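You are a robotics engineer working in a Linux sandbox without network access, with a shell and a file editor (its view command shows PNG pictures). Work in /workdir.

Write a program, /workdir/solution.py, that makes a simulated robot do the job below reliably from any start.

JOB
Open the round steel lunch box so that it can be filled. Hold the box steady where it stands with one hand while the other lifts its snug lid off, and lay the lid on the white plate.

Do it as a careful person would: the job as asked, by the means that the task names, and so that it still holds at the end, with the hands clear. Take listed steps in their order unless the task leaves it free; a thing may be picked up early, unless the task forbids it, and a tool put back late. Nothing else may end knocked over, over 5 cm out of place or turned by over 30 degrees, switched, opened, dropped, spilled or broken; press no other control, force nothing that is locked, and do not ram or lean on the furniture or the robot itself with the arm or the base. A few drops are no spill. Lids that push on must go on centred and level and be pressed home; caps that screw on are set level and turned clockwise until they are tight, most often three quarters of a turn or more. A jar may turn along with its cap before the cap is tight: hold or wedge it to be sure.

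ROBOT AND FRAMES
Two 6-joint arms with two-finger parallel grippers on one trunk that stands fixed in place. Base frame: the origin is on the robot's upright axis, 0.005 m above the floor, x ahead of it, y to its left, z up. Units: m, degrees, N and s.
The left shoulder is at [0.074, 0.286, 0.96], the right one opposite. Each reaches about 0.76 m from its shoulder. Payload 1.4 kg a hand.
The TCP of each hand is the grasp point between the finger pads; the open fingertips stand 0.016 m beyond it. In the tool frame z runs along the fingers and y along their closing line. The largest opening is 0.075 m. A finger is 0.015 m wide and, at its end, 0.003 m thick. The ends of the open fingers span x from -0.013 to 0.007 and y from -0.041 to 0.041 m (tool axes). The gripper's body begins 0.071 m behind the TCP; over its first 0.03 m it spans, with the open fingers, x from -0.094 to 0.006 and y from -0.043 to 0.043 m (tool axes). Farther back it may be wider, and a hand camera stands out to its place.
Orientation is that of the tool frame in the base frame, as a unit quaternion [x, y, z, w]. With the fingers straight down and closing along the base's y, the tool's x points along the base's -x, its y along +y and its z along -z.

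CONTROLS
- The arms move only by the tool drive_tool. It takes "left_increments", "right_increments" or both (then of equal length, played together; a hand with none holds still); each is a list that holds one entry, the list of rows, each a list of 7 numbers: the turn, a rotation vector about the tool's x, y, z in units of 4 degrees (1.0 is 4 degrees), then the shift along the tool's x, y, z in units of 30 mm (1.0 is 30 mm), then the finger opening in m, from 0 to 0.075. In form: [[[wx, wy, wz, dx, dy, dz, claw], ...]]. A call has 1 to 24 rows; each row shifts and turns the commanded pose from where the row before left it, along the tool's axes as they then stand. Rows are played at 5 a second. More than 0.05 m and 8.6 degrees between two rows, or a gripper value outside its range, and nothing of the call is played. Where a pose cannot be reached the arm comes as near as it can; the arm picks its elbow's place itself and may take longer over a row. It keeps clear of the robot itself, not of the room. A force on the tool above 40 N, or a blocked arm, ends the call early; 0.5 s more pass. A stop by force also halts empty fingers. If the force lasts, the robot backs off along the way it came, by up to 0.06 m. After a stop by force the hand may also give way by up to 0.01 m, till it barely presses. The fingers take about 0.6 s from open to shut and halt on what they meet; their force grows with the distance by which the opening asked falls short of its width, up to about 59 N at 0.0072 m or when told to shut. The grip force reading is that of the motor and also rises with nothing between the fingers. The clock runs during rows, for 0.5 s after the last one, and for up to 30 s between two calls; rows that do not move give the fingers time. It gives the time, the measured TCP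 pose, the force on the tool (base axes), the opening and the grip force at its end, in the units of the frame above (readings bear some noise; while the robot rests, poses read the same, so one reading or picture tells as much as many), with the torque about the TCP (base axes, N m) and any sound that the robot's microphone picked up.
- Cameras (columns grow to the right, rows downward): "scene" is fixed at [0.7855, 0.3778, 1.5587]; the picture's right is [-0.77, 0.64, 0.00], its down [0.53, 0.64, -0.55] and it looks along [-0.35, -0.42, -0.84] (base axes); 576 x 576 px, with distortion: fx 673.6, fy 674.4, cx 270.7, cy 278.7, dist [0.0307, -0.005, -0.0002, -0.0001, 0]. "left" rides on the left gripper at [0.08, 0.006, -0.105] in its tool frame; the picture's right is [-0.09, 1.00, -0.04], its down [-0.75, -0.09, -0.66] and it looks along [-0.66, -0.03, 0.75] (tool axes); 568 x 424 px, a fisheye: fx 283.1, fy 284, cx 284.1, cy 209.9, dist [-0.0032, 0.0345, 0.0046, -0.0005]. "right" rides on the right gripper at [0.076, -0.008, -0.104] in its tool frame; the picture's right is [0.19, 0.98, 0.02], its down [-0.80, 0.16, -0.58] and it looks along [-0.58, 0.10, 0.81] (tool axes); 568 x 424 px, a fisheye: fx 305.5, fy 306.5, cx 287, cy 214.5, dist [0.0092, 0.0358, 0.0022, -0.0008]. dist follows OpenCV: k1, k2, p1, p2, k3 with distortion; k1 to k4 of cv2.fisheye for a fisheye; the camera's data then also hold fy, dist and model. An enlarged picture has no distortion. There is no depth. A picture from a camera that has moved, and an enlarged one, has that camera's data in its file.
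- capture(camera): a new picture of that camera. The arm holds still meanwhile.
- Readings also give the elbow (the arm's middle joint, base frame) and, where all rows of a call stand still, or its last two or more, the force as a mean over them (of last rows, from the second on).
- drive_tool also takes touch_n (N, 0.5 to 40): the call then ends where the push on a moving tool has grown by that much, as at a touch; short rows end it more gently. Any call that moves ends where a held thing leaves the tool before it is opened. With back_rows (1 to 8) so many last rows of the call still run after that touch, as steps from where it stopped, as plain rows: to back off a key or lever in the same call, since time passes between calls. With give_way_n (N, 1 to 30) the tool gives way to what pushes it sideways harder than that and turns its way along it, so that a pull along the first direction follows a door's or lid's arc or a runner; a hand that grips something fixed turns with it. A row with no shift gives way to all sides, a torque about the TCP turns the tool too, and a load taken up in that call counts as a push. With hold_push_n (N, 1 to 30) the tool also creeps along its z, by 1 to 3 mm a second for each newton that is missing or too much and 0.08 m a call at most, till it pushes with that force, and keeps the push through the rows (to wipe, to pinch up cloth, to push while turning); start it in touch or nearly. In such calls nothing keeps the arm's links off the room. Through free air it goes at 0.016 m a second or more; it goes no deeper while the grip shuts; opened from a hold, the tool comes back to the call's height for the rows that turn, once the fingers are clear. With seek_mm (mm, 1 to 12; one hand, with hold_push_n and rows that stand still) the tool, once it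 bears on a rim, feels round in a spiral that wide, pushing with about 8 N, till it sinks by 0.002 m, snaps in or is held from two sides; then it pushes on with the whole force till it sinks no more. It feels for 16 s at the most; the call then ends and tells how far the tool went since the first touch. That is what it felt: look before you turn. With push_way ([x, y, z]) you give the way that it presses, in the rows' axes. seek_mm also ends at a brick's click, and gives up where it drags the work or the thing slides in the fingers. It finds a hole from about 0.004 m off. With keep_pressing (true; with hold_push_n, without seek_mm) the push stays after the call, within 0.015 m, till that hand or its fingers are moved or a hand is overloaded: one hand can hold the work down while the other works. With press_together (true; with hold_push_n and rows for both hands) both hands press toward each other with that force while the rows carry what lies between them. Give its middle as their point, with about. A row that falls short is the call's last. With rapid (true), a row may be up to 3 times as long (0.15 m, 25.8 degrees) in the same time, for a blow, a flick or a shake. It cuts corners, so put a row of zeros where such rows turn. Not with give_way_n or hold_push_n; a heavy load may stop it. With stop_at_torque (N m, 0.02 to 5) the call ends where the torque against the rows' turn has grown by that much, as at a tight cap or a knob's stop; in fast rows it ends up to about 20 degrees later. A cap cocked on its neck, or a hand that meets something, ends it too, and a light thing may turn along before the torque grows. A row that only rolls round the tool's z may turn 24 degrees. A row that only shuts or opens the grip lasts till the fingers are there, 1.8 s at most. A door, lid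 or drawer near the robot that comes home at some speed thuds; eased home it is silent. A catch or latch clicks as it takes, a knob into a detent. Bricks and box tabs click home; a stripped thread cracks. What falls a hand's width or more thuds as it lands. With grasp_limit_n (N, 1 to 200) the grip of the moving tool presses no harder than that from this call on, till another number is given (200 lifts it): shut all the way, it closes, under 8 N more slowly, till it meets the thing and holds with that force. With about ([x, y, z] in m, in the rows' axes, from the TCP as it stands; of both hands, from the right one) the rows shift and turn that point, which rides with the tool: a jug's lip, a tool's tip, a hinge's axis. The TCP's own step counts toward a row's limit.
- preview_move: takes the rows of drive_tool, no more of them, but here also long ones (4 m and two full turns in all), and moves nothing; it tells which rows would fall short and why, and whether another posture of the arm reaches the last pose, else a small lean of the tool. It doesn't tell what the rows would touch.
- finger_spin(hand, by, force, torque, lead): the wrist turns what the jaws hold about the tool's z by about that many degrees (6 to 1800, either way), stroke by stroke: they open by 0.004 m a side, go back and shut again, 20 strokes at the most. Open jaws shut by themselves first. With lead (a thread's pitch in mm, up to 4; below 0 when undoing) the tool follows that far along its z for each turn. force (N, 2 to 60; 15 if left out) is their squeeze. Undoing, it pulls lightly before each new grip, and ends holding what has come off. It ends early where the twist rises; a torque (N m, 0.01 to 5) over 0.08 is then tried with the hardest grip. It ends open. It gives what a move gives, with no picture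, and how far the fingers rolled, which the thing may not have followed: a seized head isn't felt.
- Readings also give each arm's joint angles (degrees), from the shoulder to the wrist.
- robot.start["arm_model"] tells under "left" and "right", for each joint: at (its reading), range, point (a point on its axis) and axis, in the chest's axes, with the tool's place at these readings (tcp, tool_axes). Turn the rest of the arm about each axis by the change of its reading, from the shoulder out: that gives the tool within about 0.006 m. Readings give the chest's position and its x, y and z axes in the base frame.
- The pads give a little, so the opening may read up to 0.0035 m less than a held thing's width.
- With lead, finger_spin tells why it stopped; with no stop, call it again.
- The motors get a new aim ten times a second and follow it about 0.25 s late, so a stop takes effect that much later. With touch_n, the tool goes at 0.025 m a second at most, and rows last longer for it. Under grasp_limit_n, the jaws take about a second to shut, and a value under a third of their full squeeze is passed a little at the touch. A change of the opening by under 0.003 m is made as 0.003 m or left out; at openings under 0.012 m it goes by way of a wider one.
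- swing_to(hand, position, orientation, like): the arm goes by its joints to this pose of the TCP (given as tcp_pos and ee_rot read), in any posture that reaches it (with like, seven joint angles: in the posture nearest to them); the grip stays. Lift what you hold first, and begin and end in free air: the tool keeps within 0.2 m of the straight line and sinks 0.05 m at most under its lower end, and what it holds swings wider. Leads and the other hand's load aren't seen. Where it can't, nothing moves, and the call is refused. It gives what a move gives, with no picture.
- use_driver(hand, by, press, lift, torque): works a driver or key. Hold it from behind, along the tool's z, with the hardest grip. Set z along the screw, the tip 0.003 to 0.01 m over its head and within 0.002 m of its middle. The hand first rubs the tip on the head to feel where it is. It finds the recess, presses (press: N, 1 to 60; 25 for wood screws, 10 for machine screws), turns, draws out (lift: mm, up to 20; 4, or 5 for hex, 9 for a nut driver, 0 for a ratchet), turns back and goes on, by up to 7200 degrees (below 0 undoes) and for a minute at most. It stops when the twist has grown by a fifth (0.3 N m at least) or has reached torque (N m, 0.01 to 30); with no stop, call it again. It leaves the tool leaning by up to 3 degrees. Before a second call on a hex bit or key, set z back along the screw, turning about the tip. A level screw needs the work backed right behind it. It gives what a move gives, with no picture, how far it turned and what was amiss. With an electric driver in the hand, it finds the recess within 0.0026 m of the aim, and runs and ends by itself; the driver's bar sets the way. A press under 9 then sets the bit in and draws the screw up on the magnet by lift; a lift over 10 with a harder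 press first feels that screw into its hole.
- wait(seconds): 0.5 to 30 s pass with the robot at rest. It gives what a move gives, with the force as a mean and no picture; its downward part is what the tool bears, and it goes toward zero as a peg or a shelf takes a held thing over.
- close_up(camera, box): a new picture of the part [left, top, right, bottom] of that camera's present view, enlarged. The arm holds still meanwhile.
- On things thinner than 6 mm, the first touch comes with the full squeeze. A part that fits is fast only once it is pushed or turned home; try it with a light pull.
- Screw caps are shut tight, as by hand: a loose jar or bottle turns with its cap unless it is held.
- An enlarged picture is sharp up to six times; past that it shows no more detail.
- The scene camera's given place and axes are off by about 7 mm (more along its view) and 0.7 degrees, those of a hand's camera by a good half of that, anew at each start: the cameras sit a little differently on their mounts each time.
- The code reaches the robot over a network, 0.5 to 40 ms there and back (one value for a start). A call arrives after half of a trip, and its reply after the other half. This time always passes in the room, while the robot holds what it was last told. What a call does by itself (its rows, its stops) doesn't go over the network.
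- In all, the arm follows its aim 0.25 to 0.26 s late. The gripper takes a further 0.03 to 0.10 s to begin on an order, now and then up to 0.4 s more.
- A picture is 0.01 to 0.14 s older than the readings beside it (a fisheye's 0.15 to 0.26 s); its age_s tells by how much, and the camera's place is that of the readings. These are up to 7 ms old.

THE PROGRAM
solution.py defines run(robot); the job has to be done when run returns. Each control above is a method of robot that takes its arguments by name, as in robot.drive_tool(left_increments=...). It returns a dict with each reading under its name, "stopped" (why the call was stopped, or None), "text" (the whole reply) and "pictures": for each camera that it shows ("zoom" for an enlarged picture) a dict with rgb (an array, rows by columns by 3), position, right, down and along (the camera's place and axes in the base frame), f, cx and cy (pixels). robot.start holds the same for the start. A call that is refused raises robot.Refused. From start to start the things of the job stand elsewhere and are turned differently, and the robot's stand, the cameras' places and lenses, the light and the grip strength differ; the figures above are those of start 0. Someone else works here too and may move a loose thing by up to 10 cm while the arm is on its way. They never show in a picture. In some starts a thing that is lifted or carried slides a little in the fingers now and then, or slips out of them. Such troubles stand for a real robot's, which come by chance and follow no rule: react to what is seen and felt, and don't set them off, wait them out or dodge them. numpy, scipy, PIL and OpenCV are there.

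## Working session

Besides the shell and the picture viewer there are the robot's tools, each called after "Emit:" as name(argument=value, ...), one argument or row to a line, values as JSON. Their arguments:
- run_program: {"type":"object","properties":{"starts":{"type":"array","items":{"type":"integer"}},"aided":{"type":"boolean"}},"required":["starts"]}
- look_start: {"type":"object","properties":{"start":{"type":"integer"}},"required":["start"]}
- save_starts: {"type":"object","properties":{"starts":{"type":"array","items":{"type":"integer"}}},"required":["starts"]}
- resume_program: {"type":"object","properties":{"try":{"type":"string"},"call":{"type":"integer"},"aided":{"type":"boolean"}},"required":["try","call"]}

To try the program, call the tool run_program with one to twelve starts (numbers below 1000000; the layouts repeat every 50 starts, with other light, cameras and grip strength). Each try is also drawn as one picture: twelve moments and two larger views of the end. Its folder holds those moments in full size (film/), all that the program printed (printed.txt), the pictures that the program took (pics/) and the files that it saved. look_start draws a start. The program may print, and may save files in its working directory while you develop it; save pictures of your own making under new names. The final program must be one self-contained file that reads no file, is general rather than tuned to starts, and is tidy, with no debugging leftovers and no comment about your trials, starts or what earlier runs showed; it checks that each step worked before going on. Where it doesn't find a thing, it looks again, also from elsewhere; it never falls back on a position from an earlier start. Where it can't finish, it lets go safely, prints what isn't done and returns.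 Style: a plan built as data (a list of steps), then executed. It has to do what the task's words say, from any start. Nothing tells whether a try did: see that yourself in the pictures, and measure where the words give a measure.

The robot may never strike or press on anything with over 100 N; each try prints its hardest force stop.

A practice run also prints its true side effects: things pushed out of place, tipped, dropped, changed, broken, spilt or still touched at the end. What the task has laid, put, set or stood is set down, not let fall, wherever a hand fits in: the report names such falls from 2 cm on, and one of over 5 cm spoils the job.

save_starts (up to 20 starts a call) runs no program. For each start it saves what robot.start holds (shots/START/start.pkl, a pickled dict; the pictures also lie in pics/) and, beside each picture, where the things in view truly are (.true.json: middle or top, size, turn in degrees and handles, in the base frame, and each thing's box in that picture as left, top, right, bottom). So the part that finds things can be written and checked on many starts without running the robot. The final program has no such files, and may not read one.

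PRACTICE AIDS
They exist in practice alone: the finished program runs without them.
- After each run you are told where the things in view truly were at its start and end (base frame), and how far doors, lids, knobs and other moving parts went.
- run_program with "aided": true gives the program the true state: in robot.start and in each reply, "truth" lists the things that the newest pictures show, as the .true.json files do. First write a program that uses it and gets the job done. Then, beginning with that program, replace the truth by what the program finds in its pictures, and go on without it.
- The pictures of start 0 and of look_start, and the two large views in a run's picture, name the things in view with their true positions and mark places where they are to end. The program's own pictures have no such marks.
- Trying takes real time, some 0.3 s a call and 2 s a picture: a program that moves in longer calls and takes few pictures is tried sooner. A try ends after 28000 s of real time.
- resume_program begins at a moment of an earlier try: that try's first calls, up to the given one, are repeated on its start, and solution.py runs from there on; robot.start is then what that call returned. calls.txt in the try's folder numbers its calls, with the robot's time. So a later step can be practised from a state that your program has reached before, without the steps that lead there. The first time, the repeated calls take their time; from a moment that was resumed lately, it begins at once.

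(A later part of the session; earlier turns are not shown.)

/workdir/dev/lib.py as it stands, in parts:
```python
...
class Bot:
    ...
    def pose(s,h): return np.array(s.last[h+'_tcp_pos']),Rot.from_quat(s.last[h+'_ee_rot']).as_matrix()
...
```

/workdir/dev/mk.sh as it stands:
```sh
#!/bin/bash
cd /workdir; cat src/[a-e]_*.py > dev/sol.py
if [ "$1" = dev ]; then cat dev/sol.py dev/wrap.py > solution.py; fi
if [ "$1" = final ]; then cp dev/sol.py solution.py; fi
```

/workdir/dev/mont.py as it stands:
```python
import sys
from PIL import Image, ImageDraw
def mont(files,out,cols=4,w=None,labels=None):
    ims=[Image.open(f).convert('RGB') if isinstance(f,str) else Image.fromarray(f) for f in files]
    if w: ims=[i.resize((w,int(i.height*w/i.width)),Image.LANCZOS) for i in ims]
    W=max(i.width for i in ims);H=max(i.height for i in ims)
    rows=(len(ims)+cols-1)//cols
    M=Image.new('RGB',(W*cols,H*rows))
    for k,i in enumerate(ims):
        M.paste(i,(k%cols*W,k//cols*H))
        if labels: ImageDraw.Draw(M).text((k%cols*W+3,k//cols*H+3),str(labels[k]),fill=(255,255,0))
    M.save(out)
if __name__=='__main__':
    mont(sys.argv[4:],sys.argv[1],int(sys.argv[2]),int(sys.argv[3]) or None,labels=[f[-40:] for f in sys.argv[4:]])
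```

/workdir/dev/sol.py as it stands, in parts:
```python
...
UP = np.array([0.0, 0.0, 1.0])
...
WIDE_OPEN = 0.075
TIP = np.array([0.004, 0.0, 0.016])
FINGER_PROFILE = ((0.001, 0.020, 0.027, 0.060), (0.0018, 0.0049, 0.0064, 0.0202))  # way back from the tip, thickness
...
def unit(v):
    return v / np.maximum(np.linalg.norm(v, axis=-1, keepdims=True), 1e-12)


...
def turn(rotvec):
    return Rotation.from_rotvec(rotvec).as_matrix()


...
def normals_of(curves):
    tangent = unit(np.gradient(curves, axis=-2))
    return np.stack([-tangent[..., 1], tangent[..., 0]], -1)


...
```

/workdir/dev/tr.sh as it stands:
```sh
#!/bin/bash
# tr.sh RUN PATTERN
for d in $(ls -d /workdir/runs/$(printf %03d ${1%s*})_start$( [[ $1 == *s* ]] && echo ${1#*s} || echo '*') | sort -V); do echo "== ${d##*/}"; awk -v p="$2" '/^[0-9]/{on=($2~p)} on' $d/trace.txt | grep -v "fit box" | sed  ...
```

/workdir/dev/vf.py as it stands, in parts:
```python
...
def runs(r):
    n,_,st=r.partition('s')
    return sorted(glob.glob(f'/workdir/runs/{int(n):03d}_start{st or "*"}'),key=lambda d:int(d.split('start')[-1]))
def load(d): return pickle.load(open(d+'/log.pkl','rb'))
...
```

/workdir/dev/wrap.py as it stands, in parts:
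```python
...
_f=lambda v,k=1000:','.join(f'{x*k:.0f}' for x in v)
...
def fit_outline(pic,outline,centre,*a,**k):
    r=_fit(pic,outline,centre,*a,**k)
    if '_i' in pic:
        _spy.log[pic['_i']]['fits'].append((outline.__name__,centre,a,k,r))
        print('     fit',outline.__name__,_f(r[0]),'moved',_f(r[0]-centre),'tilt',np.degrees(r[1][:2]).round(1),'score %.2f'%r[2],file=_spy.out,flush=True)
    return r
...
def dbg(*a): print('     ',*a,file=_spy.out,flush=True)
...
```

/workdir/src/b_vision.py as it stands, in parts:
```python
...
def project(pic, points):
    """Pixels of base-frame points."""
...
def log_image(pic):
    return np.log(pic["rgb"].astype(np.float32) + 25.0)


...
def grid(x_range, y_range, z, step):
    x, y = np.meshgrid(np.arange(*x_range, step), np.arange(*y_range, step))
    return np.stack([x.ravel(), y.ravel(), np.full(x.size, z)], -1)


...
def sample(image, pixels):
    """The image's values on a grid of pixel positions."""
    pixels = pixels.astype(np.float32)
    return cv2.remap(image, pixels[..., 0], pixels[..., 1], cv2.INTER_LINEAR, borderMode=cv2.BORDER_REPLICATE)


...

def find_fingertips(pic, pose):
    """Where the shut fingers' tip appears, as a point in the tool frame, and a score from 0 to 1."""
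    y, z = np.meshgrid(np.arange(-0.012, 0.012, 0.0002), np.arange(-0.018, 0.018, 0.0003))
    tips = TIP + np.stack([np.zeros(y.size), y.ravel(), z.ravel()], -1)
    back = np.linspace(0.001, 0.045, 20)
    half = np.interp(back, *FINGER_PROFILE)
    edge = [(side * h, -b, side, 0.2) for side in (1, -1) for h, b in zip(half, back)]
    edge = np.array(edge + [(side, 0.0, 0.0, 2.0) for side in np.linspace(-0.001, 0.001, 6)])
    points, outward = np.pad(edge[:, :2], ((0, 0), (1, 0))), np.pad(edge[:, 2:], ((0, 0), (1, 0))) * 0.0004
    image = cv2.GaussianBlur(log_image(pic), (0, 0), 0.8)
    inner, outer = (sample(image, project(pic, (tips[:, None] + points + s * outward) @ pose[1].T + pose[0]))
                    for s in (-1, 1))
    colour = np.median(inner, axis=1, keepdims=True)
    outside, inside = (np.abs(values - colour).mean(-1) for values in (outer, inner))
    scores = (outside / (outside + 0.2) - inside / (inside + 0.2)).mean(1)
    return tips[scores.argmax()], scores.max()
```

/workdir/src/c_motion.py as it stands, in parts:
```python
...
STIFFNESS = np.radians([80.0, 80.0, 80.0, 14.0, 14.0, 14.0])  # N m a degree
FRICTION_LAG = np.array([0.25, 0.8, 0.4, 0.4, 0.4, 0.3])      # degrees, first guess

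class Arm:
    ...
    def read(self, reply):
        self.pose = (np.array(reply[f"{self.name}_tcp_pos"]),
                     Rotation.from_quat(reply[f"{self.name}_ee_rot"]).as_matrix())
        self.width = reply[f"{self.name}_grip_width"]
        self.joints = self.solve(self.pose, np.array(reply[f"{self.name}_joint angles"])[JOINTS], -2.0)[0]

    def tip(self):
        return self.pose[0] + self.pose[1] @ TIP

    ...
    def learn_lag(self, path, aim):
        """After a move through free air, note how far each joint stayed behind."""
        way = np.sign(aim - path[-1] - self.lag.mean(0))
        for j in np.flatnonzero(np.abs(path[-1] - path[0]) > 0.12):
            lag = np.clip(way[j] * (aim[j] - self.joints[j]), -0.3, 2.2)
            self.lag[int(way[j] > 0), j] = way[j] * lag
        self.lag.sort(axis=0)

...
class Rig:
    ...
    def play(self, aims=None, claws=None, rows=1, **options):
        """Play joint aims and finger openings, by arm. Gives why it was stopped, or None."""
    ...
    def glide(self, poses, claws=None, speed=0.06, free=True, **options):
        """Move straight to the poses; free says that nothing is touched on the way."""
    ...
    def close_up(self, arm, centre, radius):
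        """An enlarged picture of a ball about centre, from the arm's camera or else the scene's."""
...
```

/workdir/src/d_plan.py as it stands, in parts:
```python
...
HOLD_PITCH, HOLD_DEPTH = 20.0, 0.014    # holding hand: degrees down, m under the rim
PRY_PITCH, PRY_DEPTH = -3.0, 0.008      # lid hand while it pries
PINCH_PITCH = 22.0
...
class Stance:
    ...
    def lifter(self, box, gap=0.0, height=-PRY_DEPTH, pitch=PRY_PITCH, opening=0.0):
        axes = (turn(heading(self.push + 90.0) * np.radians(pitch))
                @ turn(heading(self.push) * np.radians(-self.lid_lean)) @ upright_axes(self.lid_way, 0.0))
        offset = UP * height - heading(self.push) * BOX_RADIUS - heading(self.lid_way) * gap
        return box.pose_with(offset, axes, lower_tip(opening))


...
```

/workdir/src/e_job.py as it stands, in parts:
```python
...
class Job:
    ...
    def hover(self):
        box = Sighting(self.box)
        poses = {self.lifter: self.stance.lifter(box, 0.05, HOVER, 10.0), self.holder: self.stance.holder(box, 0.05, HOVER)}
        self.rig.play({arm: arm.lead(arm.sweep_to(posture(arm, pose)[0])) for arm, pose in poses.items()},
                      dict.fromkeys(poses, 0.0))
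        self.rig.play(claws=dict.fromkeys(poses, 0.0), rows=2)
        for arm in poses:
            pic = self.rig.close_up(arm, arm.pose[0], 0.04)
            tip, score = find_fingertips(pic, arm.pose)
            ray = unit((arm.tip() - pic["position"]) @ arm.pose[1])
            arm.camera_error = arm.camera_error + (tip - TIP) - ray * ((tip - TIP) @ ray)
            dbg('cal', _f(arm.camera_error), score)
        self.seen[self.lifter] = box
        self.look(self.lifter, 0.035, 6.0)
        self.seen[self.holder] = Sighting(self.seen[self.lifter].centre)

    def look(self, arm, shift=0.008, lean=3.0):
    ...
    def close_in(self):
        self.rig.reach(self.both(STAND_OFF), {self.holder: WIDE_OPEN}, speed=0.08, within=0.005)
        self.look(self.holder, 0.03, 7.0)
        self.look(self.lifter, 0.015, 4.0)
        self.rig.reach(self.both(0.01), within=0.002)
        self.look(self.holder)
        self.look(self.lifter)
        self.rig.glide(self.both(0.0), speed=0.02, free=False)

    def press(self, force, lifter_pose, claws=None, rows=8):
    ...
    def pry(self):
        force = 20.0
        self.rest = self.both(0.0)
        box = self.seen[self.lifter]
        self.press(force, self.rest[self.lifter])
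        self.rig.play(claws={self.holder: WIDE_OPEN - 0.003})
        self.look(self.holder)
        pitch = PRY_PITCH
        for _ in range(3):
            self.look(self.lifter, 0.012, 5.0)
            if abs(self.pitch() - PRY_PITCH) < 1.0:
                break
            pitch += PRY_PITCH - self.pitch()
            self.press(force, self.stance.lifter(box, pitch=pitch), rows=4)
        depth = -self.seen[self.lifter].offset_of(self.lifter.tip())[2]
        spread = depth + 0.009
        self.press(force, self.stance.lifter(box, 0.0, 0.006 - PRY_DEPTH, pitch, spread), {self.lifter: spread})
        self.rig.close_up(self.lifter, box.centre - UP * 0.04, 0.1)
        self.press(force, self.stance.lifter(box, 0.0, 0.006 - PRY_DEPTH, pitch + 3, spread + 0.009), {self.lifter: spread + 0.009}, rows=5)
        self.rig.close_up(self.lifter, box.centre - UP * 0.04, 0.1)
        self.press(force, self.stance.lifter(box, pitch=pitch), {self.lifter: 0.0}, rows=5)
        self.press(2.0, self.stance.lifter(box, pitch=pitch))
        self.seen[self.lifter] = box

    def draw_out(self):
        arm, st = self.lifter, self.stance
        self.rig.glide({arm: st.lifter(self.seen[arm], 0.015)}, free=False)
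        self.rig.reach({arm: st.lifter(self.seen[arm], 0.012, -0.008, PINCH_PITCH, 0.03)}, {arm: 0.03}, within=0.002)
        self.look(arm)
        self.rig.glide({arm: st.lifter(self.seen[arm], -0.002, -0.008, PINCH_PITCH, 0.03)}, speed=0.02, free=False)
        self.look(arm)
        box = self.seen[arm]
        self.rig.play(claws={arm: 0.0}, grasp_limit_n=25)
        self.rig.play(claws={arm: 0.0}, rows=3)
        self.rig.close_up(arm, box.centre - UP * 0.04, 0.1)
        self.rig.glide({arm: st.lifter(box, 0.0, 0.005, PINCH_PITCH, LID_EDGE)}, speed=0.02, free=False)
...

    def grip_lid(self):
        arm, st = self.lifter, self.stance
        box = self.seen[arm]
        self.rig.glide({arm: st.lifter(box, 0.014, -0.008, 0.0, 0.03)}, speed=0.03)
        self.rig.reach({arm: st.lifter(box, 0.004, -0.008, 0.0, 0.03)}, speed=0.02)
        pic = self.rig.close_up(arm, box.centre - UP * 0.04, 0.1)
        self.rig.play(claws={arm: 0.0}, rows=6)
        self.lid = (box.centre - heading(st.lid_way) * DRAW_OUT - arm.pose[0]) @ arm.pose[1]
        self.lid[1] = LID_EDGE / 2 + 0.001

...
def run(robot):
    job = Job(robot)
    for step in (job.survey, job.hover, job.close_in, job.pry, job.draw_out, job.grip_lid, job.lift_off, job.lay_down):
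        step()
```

```bash
cd /workdir && python3 - <<'E'
s=open('src/b_vision.py').read()
a=s.index('def find_fingertips')
s=s[:a]+'''def match_fingers(pic, pose, opening, shifts):
    """Of the given shifts (tool frame), the one by which the hand's own fingers appear displaced."""
    back = np.linspace(0.001, 0.045, 20)
    edge = [(0.0, y, -b, 0.0, 1.0, 0.2) for y, b in zip(np.interp(back, *FINGER_PROFILE), back)]
    edge = np.array(edge + [(0.0, y, 0.0, 0.0, 0.0, 2.0) for y in (0.0003, 0.0007, 0.001)])
    edge[:, 1] += opening / 2
    points, outward = np.hsplit(np.vstack([edge, edge * [1, -1, 1, 1, -1, 1]]), 2)
    image = cv2.GaussianBlur(log_image(pic), (0, 0), 0.8)
    inner, outer = (sample(image, project(pic, (shifts[:, None] + points + s * outward) @ pose[1].T + pose[0]))
                    for s in (-0.0004, 0.0004))
    colour = np.median(inner, axis=1, keepdims=True)
    outside, inside = (np.abs(values - colour).mean(-1) for values in (outer, inner))
    scores = (outside / (outside + 0.2) - inside / (inside + 0.2)).mean(1)
    return shifts[scores.argmax()], scores.max()


'''
open('src/b_vision.py','w').write(s)
s=open('src/c_motion.py').read()
s=s.replace('''            self.lag[int(way[j] > 0), j] = way[j] * lag
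''','''            side = int(way[j] > 0)
            self.lag[side, j] += 0.4 * (way[j] * lag - self.lag[side, j])
''')
open('src/c_motion.py','w').write(s)
s=open('src/e_job.py').read()
a=s.index("        self.rig.play(claws=dict.fromkeys(poses, 0.0), rows=2)"); b=s.index("        self.seen[self.lifter] = box\n        self.look(self.lifter, 0.035")
s=s[:a]+'''        for opening in (0.0, 0.07):
            self.rig.play(claws=dict.fromkeys(poses, opening), rows=2)
            for arm in poses:
                pic = self.rig.close_up(arm, arm.pose[0], 0.035 + opening / 2)
                ray = unit((arm.tip() - pic["position"]) @ arm.pose[1])
                across = grid((-0.011, 0.011), (-0.011, 0.011), 0.0, 0.0002) @ [np.cross(ray, [0, 1, 0]), [0, 1, 0], ray]
                shifts = np.arange(-0.016, 0.016, 0.0002)[:, None] * ray if opening else across
                shift, score = match_fingers(pic, arm.pose, arm.width, shifts)
                arm.camera_error = arm.camera_error + shift
                dbg('cal', _f(shift), score)
'''+s[b:]
s=s.replace("{self.holder: WIDE_OPEN}, speed=0.08","{self.holder: WIDE_OPEN, self.lifter: 0.0}, speed=0.08")
a=s.index("        self.press(force, self.stance.lifter(box, 0.0, 0.006 - PRY_DEPTH, pitch, spread)"); b=s.index("    def grip_lid")
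s=s[:a]+'''        self.press(force, self.stance.lifter(box, 0.0, 0.006 - PRY_DEPTH, pitch, spread), {self.lifter: spread})
        spread += 0.008
        self.press(force, self.stance.lifter(box, 0.0, 0.004 - PRY_DEPTH, pitch + 3, spread), {self.lifter: spread}, rows=5)
        snap = lambda: self.rig.close_up(self.lifter, box.centre - UP * 0.04, 0.1)
        snap()
        self.rig.play(claws={self.holder: WIDE_OPEN})
        self.press(1.0, self.stance.lifter(box, 0.0, -PRY_DEPTH, pitch + 3, spread))
        snap()
        self.seen[self.lifter] = box
        self.spread = spread

    def draw_out(self):
        arm, st = self.lifter, self.stance
        box = self.seen[arm]
        for gap, height in ((0.008, 0.012), (0.022, 0.006), (0.022, -0.01)):
            self.rig.glide({arm: st.lifter(box, gap, height - self.spread, -2.0, self.spread)}, speed=0.015, free=False)
            self.rig.close_up(arm, box.centre - UP * 0.04, 0.1)

'''+s[b:]
s=s.replace("job.draw_out, job.grip_lid, job.lift_off, job.lay_down","job.draw_out")
open('src/e_job.py','w').write(s)
E
sed -i 's/-3.0, 0.008 /-3.0, 0.010 /' src/d_plan.py; sed -i 's/\[0.25, 0.8, 0.4, 0.4, 0.4, 0.3\]/[0.25, 0.9, 0.45, 0.35, 0.35, 0.3]/' src/c_motion.py; bash dev/mk.sh dev
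```

```text
(no output)
```

Emit:
run_program(
  starts=[0,7,22],
  aided=true,
)

```text
start 0: the program ran to its end; ended at 34 s after 34 calls; force stops 0; side effects: none; picture: runs/017_start0/film.png
truly, at the start (base frame, m): steel lunch box middle [0.601, -0.083, 0.79], turned -58.0 degrees; snack plate middle [0.572, 0.115, 0.749], turned -5.0 degrees; lunch box lid middle [0.601, -0.083, 0.848], turned -58.0 degrees
truly, at the end (base frame, m): steel lunch box middle [0.596, -0.087, 0.79], turned -44.0 degrees; snack plate middle [0.572, 0.115, 0.749], turned -5.0 degrees; lunch box lid middle [0.596, -0.087, 0.849], turned -50.0 degrees; ketchup bottle middle [0.832, -0.095, 0.82], turned 19.0 degrees; nozzle cap middle [0.832, -0.095, 0.927], turned 19.0 degrees; jar cap middle [0.875, -0.168, 0.813], turned 170.0 degrees; jar cap middle [0.893, 0.005, 0.813], turned 48.0 degrees; chilli flakes jar middle [0.893, 0.005, 0.771], turned 48.0 degrees; oregano jar middle [0.875, -0.168, 0.771], turned 170.0 degrees; spoon middle [0.943, -0.104, 0.823], turned -134.0 degrees; fork middle [0.954, -0.057, 0.824], turned 106.0 degrees; cutlery holder middle [0.962, -0.084, 0.797], turned -34.0 degrees; spoon middle [0.988, -0.091, 0.823], turned -14.0 degrees

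start 7: the program ran to its end; ended at 36 s after 36 calls; force stops 0; side effects: tiffin is still touched; picture: runs/017_start7/film.png
truly, at the start (base frame, m): steel lunch box middle [0.533, 0.045, 0.804], turned 81.0 degrees; snack plate middle [0.491, 0.248, 0.763], turned 5.0 degrees; lunch box lid middle [0.533, 0.045, 0.862], turned 81.0 degrees
truly, at the end (base frame, m): steel lunch box middle [0.553, 0.077, 0.804], turned 75.0 degrees; snack plate middle [0.491, 0.248, 0.763], turned 5.0 degrees; lunch box lid middle [0.545, 0.083, 0.861], turned 83.0 degrees; ketchup bottle middle [0.747, 0.087, 0.834], turned 36.0 degrees; nozzle cap middle [0.747, 0.087, 0.941], turned 36.0 degrees; jar cap middle [0.811, 0.196, 0.827], turned 25.0 degrees; chilli flakes jar middle [0.811, 0.196, 0.785], turned 25.0 degrees; jar cap middle [0.831, 0.061, 0.827], turned 150.0 degrees; oregano jar middle [0.831, 0.061, 0.785], turned 150.0 degrees; fork middle [0.88, 0.151, 0.838], turned 144.0 degrees; spoon middle [0.9, 0.108, 0.838], turned -95.0 degrees; cutlery holder middle [0.903, 0.135, 0.811], turned 5.0 degrees; spoon middle [0.927, 0.146, 0.838], turned 25.0 degrees

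start 22: the program ran to its end; ended at 38 s after 36 calls; force stops 0; side effects: tiffin is still touched; picture: runs/017_start22/film.png
truly, at the start (base frame, m): steel lunch box middle [0.688, -0.039, 0.791], turned 80.0 degrees; snack plate middle [0.506, 0.218, 0.75], turned 4.0 degrees; lunch box lid middle [0.688, -0.039, 0.849], turned 80.0 degrees; nozzle cap middle [0.726, 0.071, 0.928], turned -60.0 degrees
truly, at the end (base frame, m): steel lunch box middle [0.691, -0.037, 0.791], turned 100.0 degrees; snack plate middle [0.506, 0.218, 0.75], turned 4.0 degrees; lunch box lid middle [0.689, -0.017, 0.848], turned 75.0 degrees; ketchup bottle middle [0.726, 0.071, 0.821], turned -60.0 degrees; nozzle cap middle [0.726, 0.071, 0.928], turned -60.0 degrees; jar cap middle [0.813, 0.026, 0.814], turned -178.0 degrees; oregano jar middle [0.813, 0.026, 0.772], turned -178.0 degrees; jar cap middle [0.837, 0.156, 0.814], turned 125.0 degrees; chilli flakes jar middle [0.837, 0.156, 0.772], turned 125.0 degrees; fork middle [0.894, 0.096, 0.825], turned 154.0 degrees; cutlery holder middle [0.92, 0.084, 0.798], turned 15.0 degrees; spoon middle [0.922, 0.056, 0.825], turned -85.0 degrees; spoon middle [0.942, 0.099, 0.825], turned 35.0 degrees; fan of folded napkins middle [1.001, 0.123, 0.801], turned 94.0 degrees; napkin holder middle [1.01, 0.101, 0.781], turned 94.0 degrees; fan of folded napkins middle [1.02, 0.078, 0.806], turned 94.0 degrees
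```

```bash
cd /workdir && grep cal runs/017*/trace.txt | cut -d/ -f2,3 | sed 's/trace.txt: *//' | tr '\n' ';'; echo; dev/tr.sh 17 'pry|press|draw|grip' L | sed -E 's/ left / /'
```

```text
017_start0/cal 9,4,6 0.55943006;017_start0/cal 0,-6,0 0.17829399;017_start0/cal -4,-0,7 0.29928613;017_start0/cal -8,0,13 0.021436598;017_start22/cal 8,-5,5 0.16888836;017_start22/cal 4,-5,3 0.22057927;017_start22/cal -6,-1,10 0.122884616;017_start22/cal -5,-0,9 0.078746706;017_start7/cal 9,0,6 0.16283573;017_start7/cal 3,10,2 0.19407992;017_start7/cal 4,0,-8 0.122427754;017_start7/cal 6,-1,-11 0.110317566;
== 017_start0
19 pry/press t21 L 586,-20,824 F 4,12,-2 w0.0 g42 
20 pry t22 L 586,-20,824 F -3,14,1 w0.0 g43 
21 pry/look PIC 11 right box 596,-87,790 y-48 t0 lid 596,-87,848 y-48 t0
      look right score 0.42 tip r 27.8 z -5.8 a 112 pitch -2.7
22 pry/look PIC 12 box 596,-87,790 y-48 t0 lid 596,-87,848 y-48 t0
      look score 0.63 tip r 41.7 z -12.4 a -73 pitch -3.2
23 pry/press t24 L 583,-21,830 F 7,12,-6 w21.2 g0 
24 pry/press t26 L 581,-21,839 F 6,12,-4 w28.4 g0 
25 pry PIC 13 box 596,-88,790 y-43 t0 lid 595,-90,857 y-43 t6
26 pry t27 L 581,-21,838 F 6,12,-4 w28.4 g0 
27 pry/press t29 L 601,-1,838 F -7,2,3 w28.3 g0 
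28 pry PIC 14 box 596,-87,790 y-44 t0 lid 596,-87,849 y-50 t0
29 draw_out t31 L 605,12,833 F -4,-0,3 w28.3 g0 
30 draw_out PIC 15 box 596,-87,790 y-44 t0 lid 596,-87,849 y-50 t0
31 draw_out t33 L 603,26,828 F 4,-1,-3 w28.3 g0 
32 draw_out PIC 16 box 596,-87,790 y-44 t0 lid 596,-87,849 y-50 t0
33 draw_out t34 L 603,26,809 F -6,0,4 w28.3 g0 
34 draw_out PIC 17 box 596,-87,790 y-44 t0 lid 596,-87,849 y-50 t0
== 017_start7
21 pry/press t24 L 549,140,836 F -4,20,2 w0.0 g37 
22 pry t24 L 549,140,836 F -1,20,1 w0.0 g37 
23 pry/look PIC 11 right box 553,74,804 y76 t0 lid 553,74,862 y76 t0
      look right score 0.35 tip r 54.7 z -17.8 a 81 pitch -3.5
24 pry/look PIC 12 box 553,74,804 y76 t0 lid 553,74,862 y76 t0
      look score 0.54 tip r 49.1 z -10.1 a -81 pitch -2.4
25 pry/press t27 L 550,139,844 F 5,19,-5 w19.4 g0 
26 pry/press t29 L 550,139,850 F 4,20,-3 w27.9 g0 
27 pry PIC 13 box 553,73,804 y76 t0 lid 554,72,869 y75 t9
28 pry t30 L 550,139,850 F 4,18,-2 w27.9 g0 
29 pry/press t32 L 553,144,850 F -4,2,2 w27.9 g0 
30 pry PIC 14 box 553,73,804 y75 t0 lid 554,72,869 y74 t9
31 draw_out t34 L 549,148,844 F -3,1,4 w27.9 g0 
32 draw_out PIC 15 box 553,76,804 y75 t0 lid 551,76,867 y76 t6
33 draw_out t35 L 537,158,833 F -0,-1,2 w27.9 g0 
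34 draw_out PIC 16 box 553,77,804 y75 t0 lid 545,83,861 y83 t0
35 draw_out t36 L 540,158,821 F -3,-1,3 w27.9 g0 
36 draw_out PIC 17 box 553,77,804 y75 t0 lid 545,83,861 y83 t0
== 017_start22
19 pry/press t23 L 644,17,844 F 2,15,-3 w0.0 g39 
20 pry t24 L 644,17,843 F -3,16,0 w0.0 g39 
21 pry/look PIC 11 right box 688,-37,792 y82 t2 lid 687,-36,851 y82 t2
      look right score 0.51 tip r 37.7 z -11.2 a 79 pitch -3.0
22 pry/look PIC 12 box 688,-37,792 y82 t2 lid 687,-36,851 y82 t2
      look score 0.49 tip r 46.2 z -7.2 a -68 pitch -1.4
23 pry/press t26 L 644,17,843 F -10,17,3 w0.0 g39 
24 pry/look PIC 13 box 688,-37,792 y82 t1 lid 687,-36,850 y82 t1
      look score 0.48 tip r 46.7 z -7.0 a -67 pitch -2.5
25 pry/press t29 L 641,16,846 F 2,14,-4 w15.0 g0 
26 pry/press t30 L 634,10,848 F 6,13,-8 w23.8 g0 
27 pry PIC 14 box 694,-37,799 y102 t9 lid 688,-29,860 y87 t5
28 pry t31 L 634,10,847 F 1,12,-5 w23.8 g0 
29 pry/press t33 L 646,27,846 F -4,1,1 w23.9 g0 
30 pry PIC 15 box 691,-37,791 y100 t0 lid 691,-25,851 y78 t6
31 draw_out t35 L 645,40,845 F 5,-2,-4 w23.9 g0 
32 draw_out PIC 16 box 691,-37,791 y100 t0 lid 690,-19,850 y74 t5
33 draw_out t36 L 636,50,841 F 6,-1,-4 w23.9 g0 
34 draw_out PIC 17 box 691,-37,791 y100 t0 lid 689,-17,848 y75 t0
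35 draw_out t38 L 636,47,828 F -7,2,6 w23.9 g0 
36 draw_out PIC 18 box 691,-37,791 y100 t0 lid 689,-17,848 y75 t0
```

```bash
cd /workdir && sed -i 's/(shifts\[:, None\] + points + s \* outward)/(TIP + shifts[:, None] + points + s * outward)/' src/b_vision.py && bash dev/mk.sh dev && cat > dev/t5.py <<'E'
import sys,time; sys.path.insert(0,'dev')
from vf import *
np.set_printoptions(precision=1,suppress=True,linewidth=160)
ims=[];lab=[]
for d in runs(sys.argv[1]):
    L=load(d)
    for h,I in(('left',(2,4)),('right',(3,5))):
        err=np.zeros(3);pos=L[I[0]]['pic']['position']
        for i in I:
            e=L[i];p=np.array(e['read'][h+'_tcp_pos']);R=Rotation.from_quat(e['read'][h+'_ee_rot']).as_matrix();w=e['read'][h+'_grip_width']
            pic={**e['pic'],'position':pos-R@err}
            ray=unit((p+R@TIP-pic['position'])@R)
            across = grid((-0.011, 0.011), (-0.011, 0.011), 0.0, 0.0002) @ [np.cross(ray, [0, 1, 0]), [0, 1, 0], ray]
            sh,s=match_fingers(pic,(p,R),w,np.arange(-0.016, 0.016, 0.0002)[:, None] * ray if w>0.01 else across)
            err=err+sh;print(d[-8:],h,w,sh*1000,round(s,2))
        im=(255*(pic['rgb']/255.)**0.6).astype(np.uint8)
        for sd in(1,-1):
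            for b in np.linspace(0.001,0.045,8):
                u=project(pic,(TIP+sh+[0,sd*(w/2+np.interp(b,*FINGER_PROFILE)),-b])@R.T+p);cv2.circle(im,tuple(np.rint(u).astype(int).tolist()),2,(0,255,0),-1)
        ims.append(im);lab.append(d[-8:])
mont(ims,'dev/m1.png',3,480,lab)
E
python3 dev/t5.py 17
```

```text
7_start0 left 0.0 [-1.2  4.2 -0.7] 0.62
7_start0 left 0.07 [ 1.1  0.  -1.7] 0.22
7_start0 right 0.0 [3.4 4.4 2.1] 0.49
7_start0 right 0.07 [ 3.6 -0.7 -6.4] 0.11
7_start7 left 0.0 [1.5 2.2 1. ] 0.55
7_start7 left 0.07 [ 5.3  0.  -8.5] 0.29
7_start7 right 0.0 [2.7 1.  1.7] 0.43
7_start7 right 0.07 [-3.3  0.   5.5] 0.14
_start22 left 0.0 [ 2.4 -1.   1.5] 0.54
_start22 left 0.0699 [-0.4 -0.   0.7] 0.26
_start22 right 0.0 [2.7 1.6 1.7] 0.3
_start22 right 0.0699 [ 1.3 -0.1 -2. ] 0.38
```

View /workdir/dev/m1.png

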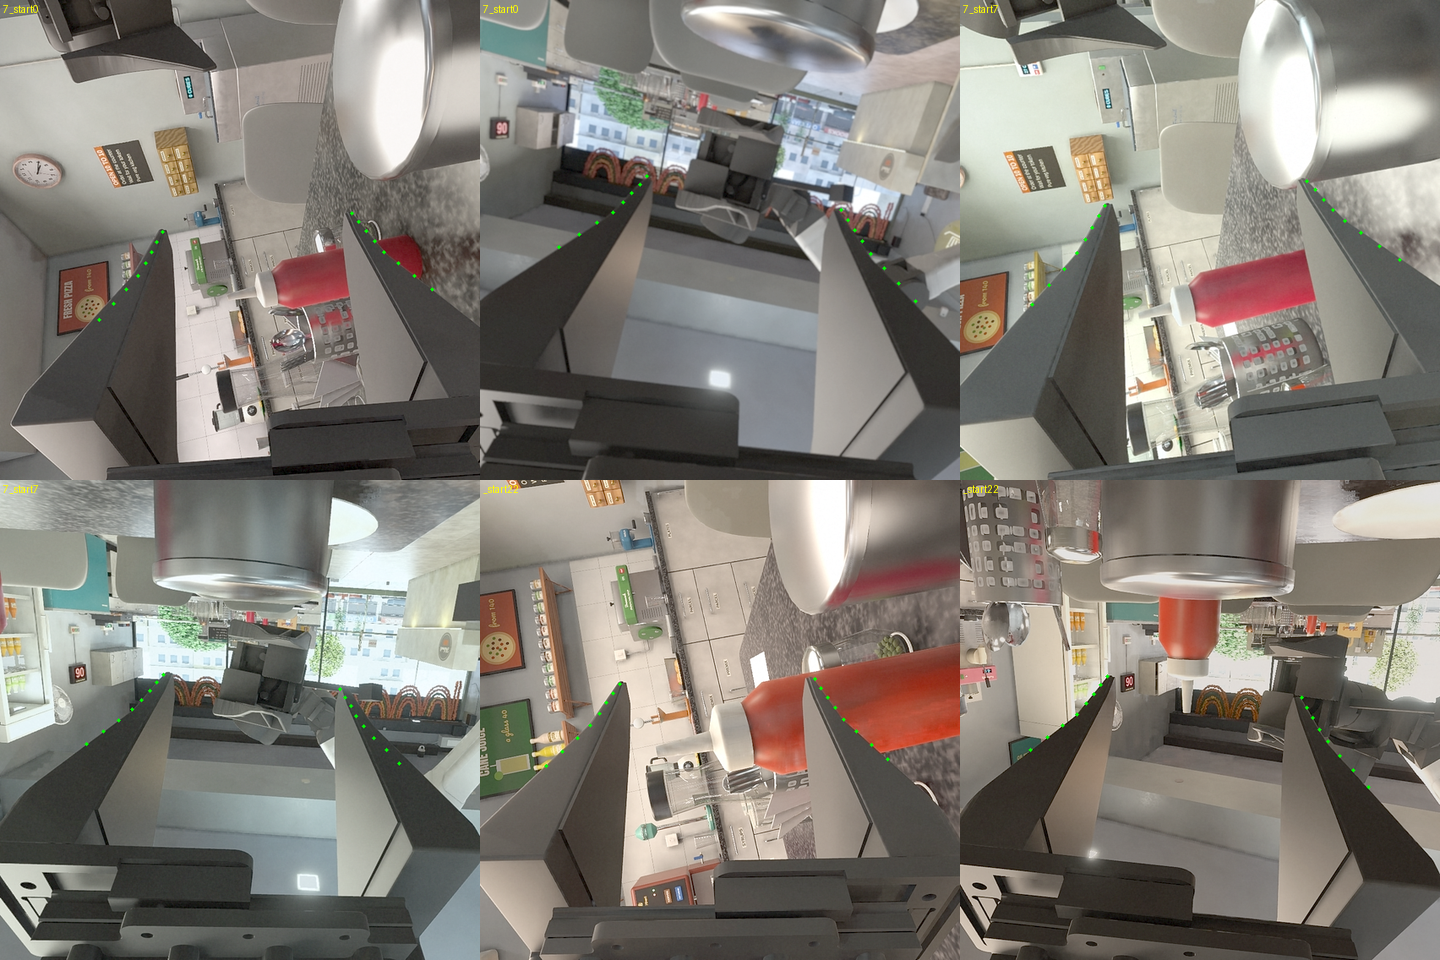

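```bash
cd /workdir && cat > dev/t5.py <<'E'
import sys,time; sys.path.insert(0,'dev')
from vf import *
np.set_printoptions(precision=1,suppress=True,linewidth=160)
P=[]
for d in runs('17'):
    L=load(d)
    for h,I in(('left',(2,4)),('right',(3,5))):
        e=L[I[1]];p=np.array(e['read'][h+'_tcp_pos']);R=Rotation.from_quat(e['read'][h+'_ee_rot']).as_matrix()
        pic={**e['pic'],'position':(L[I[0]]['pic']['position']-p)@R,**{k:e['pic'][k]@R for k in('right','down','along')}}
        P.append(pic)
err={0:[0,4.2,-2.4],2:[6.8,2.2,-7.5],4:[2,-1,2.2]}
ims=[]
for i,e in err.items():
    pic=P[i]
    for sd in(1,-1):
        z,x=np.meshgrid(np.linspace(-0.06,0.02,480),np.linspace(-0.05,0.03,480))
        im=sample(pic['rgb'],project(pic,np.stack([x,np.full(x.shape,sd*0.035),z],-1)+np.array(e)/1000))
        im=(255*(im/255.)**0.6).astype(np.uint8)
        for k in range(0,480,60):
            for j in range(0,480,60): cv2.circle(im,(j,k),2,(0,255,0) if (j,k)!=(360,300) else (255,255,0),-1)
        ims.append(im)
mont(ims,'dev/m1.png',3,480)
pickle.dump(P,open('dev/fing.pkl','wb'))
E
python3 dev/t5.py
```

```text
(no output)
```

View /workdir/dev/m1.png

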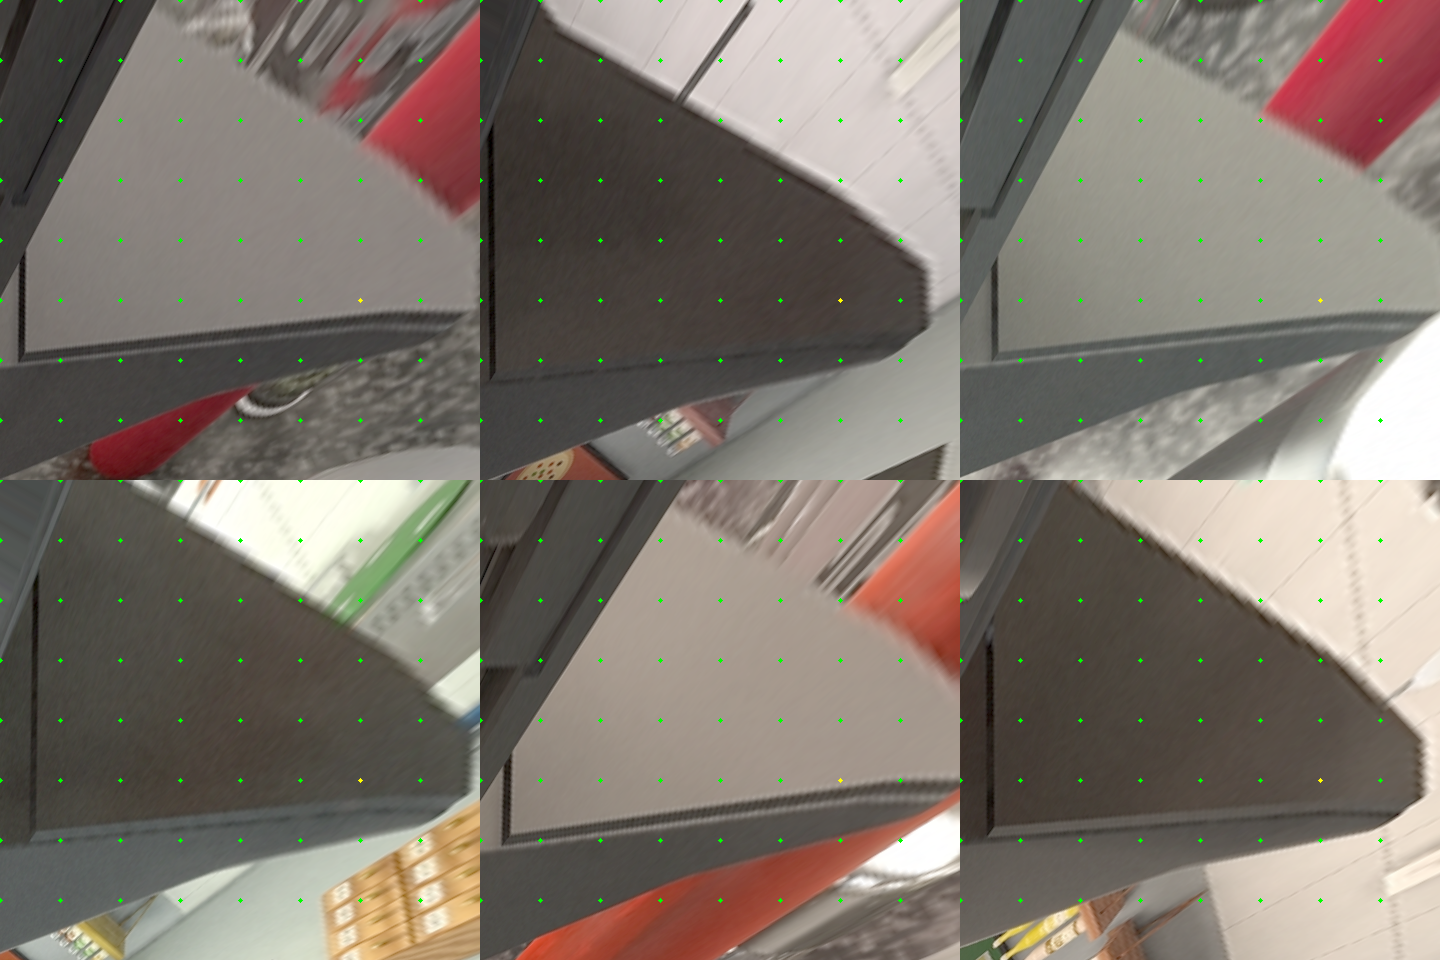

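```bash
cd /workdir && cat > dev/t6.py <<'E'
import sys,time; sys.path.insert(0,'dev')
from vf import *
np.set_printoptions(precision=1,suppress=True,linewidth=160)
cam=np.array([0.082,0,-0.105])
pts=[]
for b,h in zip((0.001, 0.020, 0.027, 0.060), (0.0018, 0.0049, 0.0064, 0.0202)):
    p=np.array([0.004,h,0.016-b])
    for _ in range(5):
        x=np.interp(p[2],[-0.055,0.005,0.016],[0.0115,0.006,0.0045]); p=cam+(p-cam)*(x-cam[0])/(p[0]-cam[0])
    pts.append(p)
print(np.array(pts)*1000)
EDGES=[np.array(pts),np.array([[0.004,0,0.012],[0.0045,0,0.003],[0.010,0,-0.052]]),np.array([[-0.008,0,0.016],[-0.0205,0,0],[-0.042,0,-0.036]])]
def mk(E):
    def finger_outline(eye,centre,count):
        out=[]
        for e in E:
            z=np.linspace(e[-1,2],e[0,2],count)
            p=np.stack([np.interp(z,e[::-1,2],e[::-1,k]) for k in range(3)],-1)+[0,0.035,0]-TIP
            out+=[(p*[1,s,1],1.0,'step') for s in(1,-1)]
        return out
    return finger_outline
P=pickle.load(open('dev/fing.pkl','rb'))
ims=[]
for pic in P:
    o=mk(EDGES);c,t,s=fit_outline(pic,o,TIP,0.009,1.0)
    print((c-TIP)*1000,np.degrees(t),round(s,2))
    im=(255*(pic['rgb']/255.)**0.6).astype(np.uint8)
    for p,_,_ in o(0,0,7):
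        for u in project(pic,p@turn(t).T+c): cv2.circle(im,tuple(np.rint(u).astype(int).tolist()),1,(0,255,0),-1)
    ims.append(im[180:470])
mont(ims,'dev/m1.png',2,800)
E
python3 dev/t6.py
```

```text
[[  4.8   1.8  13.8]
 [  7.2   4.7  -8.2]
 [  7.9   6.1 -15.7]
 [ 11.   18.4 -49.5]]
[-0.3  3.1  0.4] [-0.1 -0.5  0. ] 0.44
[ 4.8  3.7 -1. ] [-1.   0.3  0. ] 0.5
[ 4.4  2.  -2.3] [ 0.2 -0.2  0. ] 0.51
[-0.   3.   7.8] [0.  0.1 0. ] 0.47
[-0.1 -1.9  8.1] [ 0.4 -0.3  0. ] 0.49
[1.1 1.5 4.4] [-0.2 -0.2  0. ] 0.43
```

View /workdir/dev/m1.png

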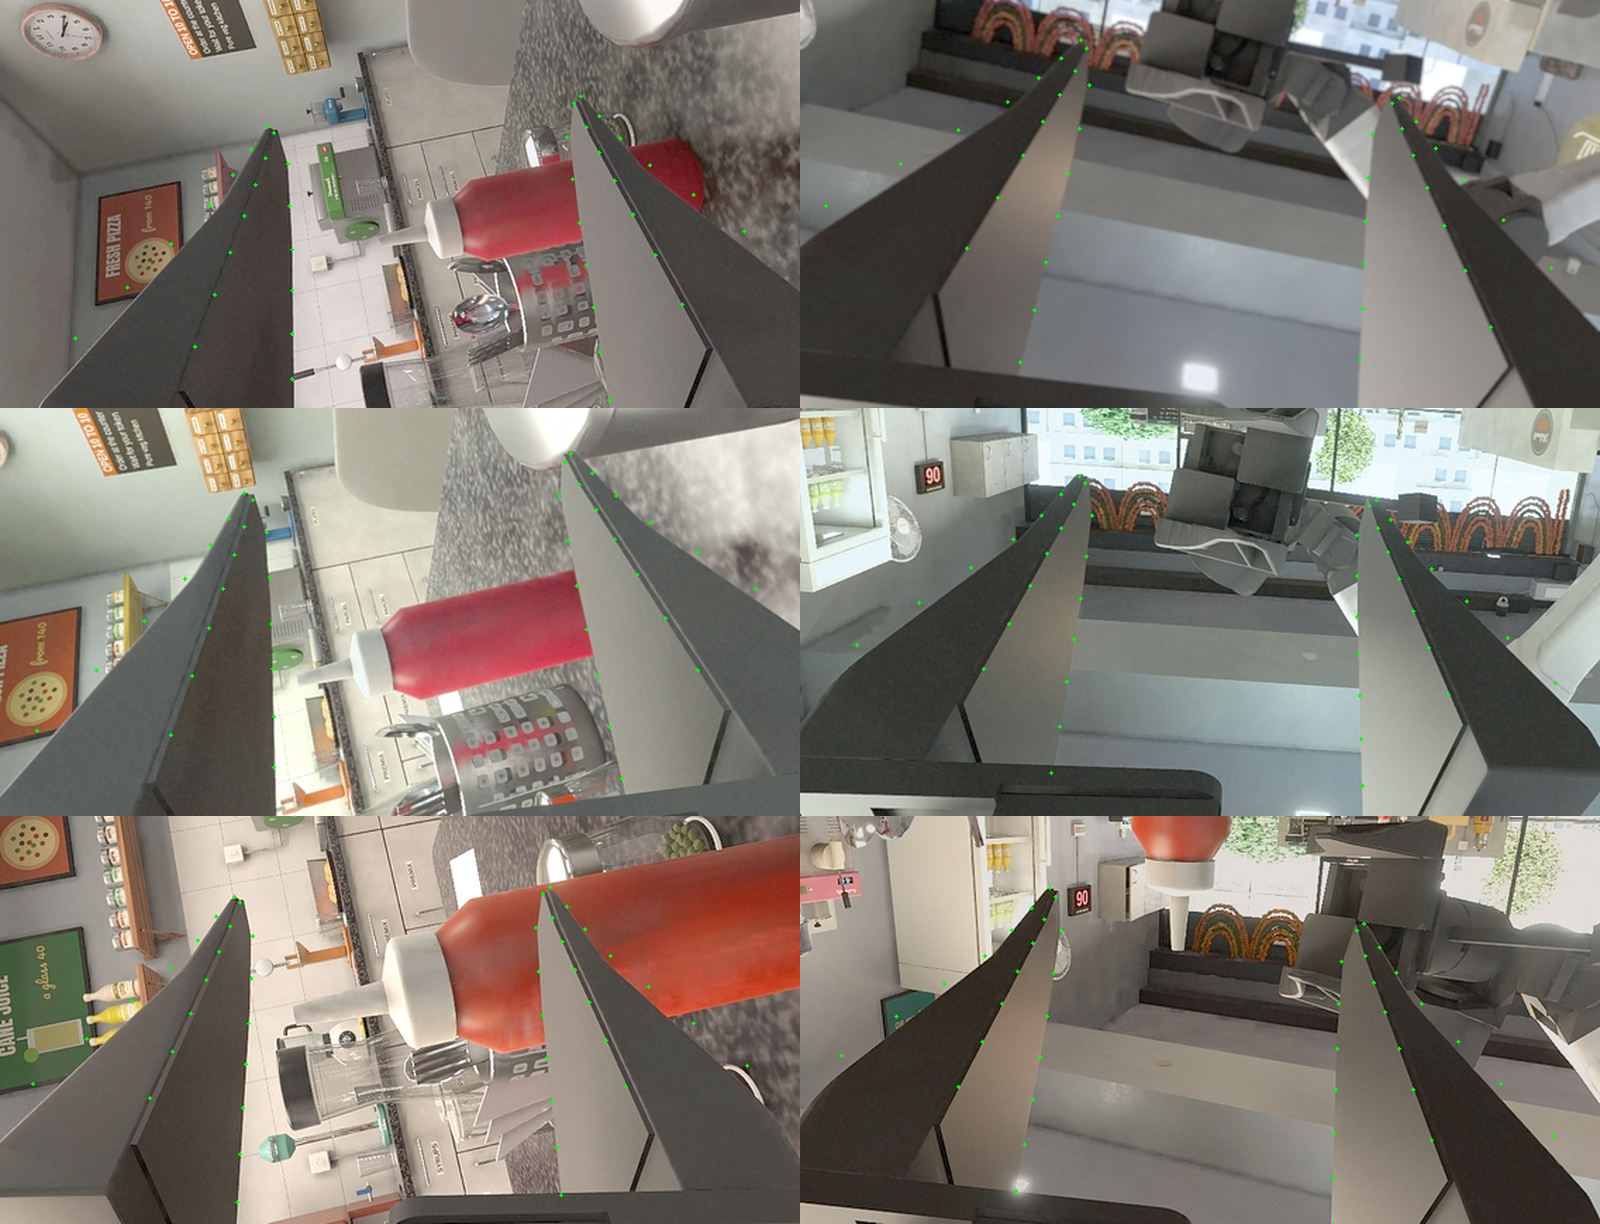

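```bash
cd /workdir && cat > dev/t6.py <<'E'
import sys,time; sys.path.insert(0,'dev')
from vf import *
np.set_printoptions(precision=1,suppress=True,linewidth=160)
E=[np.array([[4,1.8,15],[4,4.9,-4],[4,6.4,-11],[4,18.5,-40]])/1000,np.array([[4,0,12],[4.5,0,3],[10,0,-52]])/1000,np.array([[-8,0,16],[-20.5,0,0],[-38.5,0,-30]])/1000]
def mk(E):
    def finger_outline(eye,centre,count):
        out=[]
        for e in E:
            z=np.linspace(e[-1,2],e[0,2],count)
            p=np.stack([np.interp(z,e[::-1,2],e[::-1,k]) for k in range(3)],-1)+[0,0.035,0]-TIP
            out+=[(p*[1,s,1],1.0,'step') for s in(1,-1)]
        return out
    return finger_outline
P=pickle.load(open('dev/fing.pkl','rb'));IM=[cv2.GaussianBlur(log_image(p),(0,0),0.7) for p in P]
def sc(e,F):
    tot=0
    for pic,im,(c,t,_) in zip(P,IM,F):
        for p,_,_ in mk([e])(0,0,60):
            u=project(pic,p@turn(t).T+c);n=normals_of(u)
            g=np.abs(sample(im,(u+n)[None])-sample(im,(u-n)[None])).mean(-1);tot+=(g/(g+0.3)).mean()
    return tot
for it in range(3):
    F=[fit_outline(pic,mk(E),TIP,0.009,0.6) for pic in P]
    for e in E:
        for rep in range(2):
          for k in range(len(e)):
            D=np.arange(-0.002,0.00201,0.0001)
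            def f(d): q=e.copy();q[k,1]+=d;return sc(q,F)
            e[k,1]+=max(D,key=f)
    print([(e*1000).round(1).tolist() for e in E])
    for c,t,s in F: print((c-TIP)*1000,np.degrees(t[:2]),round(s,2),end=' | ')
    print()
E
python3 dev/t6.py
```

```text
[[[4.0, 2.1, 15.0], [4.0, 5.4, -4.0], [4.0, 6.6, -11.0], [4.0, 18.5, -40.0]], [[4.0, 0.1, 12.0], [4.5, -0.3, 3.0], [10.0, 0.1, -52.0]], [[-8.0, 0.3, 16.0], [-20.5, 0.0, 0.0], [-38.5, 0.0, -30.0]]]
[ 0.2  3.2 -0.1] [-0.2  0.2] 0.54 | [ 4.8  3.6 -1.7] [-0.9  0.3] 0.48 | [ 5.5  2.  -1.8] [0.3 0.6] 0.47 | [0.  3.  9.6] [0.1 0. ] 0.48 | [ 0.5 -1.9  7.5] [0.5 0.3] 0.53 | [1.6 1.4 5. ] [-0.   0.3] 0.47 | 
[[[4.0, 2.3, 15.0], [4.0, 5.8, -4.0], [4.0, 6.6, -11.0], [4.0, 18.6, -40.0]], [[4.0, 0.0, 12.0], [4.5, -0.3, 3.0], [10.0, 0.1, -52.0]], [[-8.0, 0.4, 16.0], [-20.5, 0.0, 0.0], [-38.5, 0.0, -30.0]]]
[-0.1  3.3  0.2] [-0.2 -0. ] 0.58 | [ 5.1  3.7 -1.3] [-0.9  0.7] 0.51 | [ 5.2  1.9 -1.4] [0.3 0.5] 0.59 | [0.6 2.9 9.4] [0.2 0.7] 0.54 | [ 0.4 -1.9  7.6] [0.5 0.3] 0.56 | [1.8 1.4 5.2] [-0.1  0.5] 0.59 | 
[[[4.0, 2.5, 15.0], [4.0, 5.9, -4.0], [4.0, 6.8, -11.0], [4.0, 18.6, -40.0]], [[4.0, 0.1, 12.0], [4.5, -0.3, 3.0], [10.0, 0.1, -52.0]], [[-8.0, 0.4, 16.0], [-20.5, 0.0, 0.0], [-38.5, 0.0, -30.0]]]
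[-0.4  3.4  0.1] [-0.2 -0.3] 0.56 | [ 4.9  3.6 -1.6] [-0.8  0.4] 0.51 | [ 5.1  2.  -1.6] [0.3 0.3] 0.63 | [0.5 2.9 9.2] [0.2 0.6] 0.56 | [ 0.  -1.8  7.5] [ 0.4 -0.1] 0.56 | [1.4 1.5 5. ] [-0.2  0.2] 0.62 | 
```

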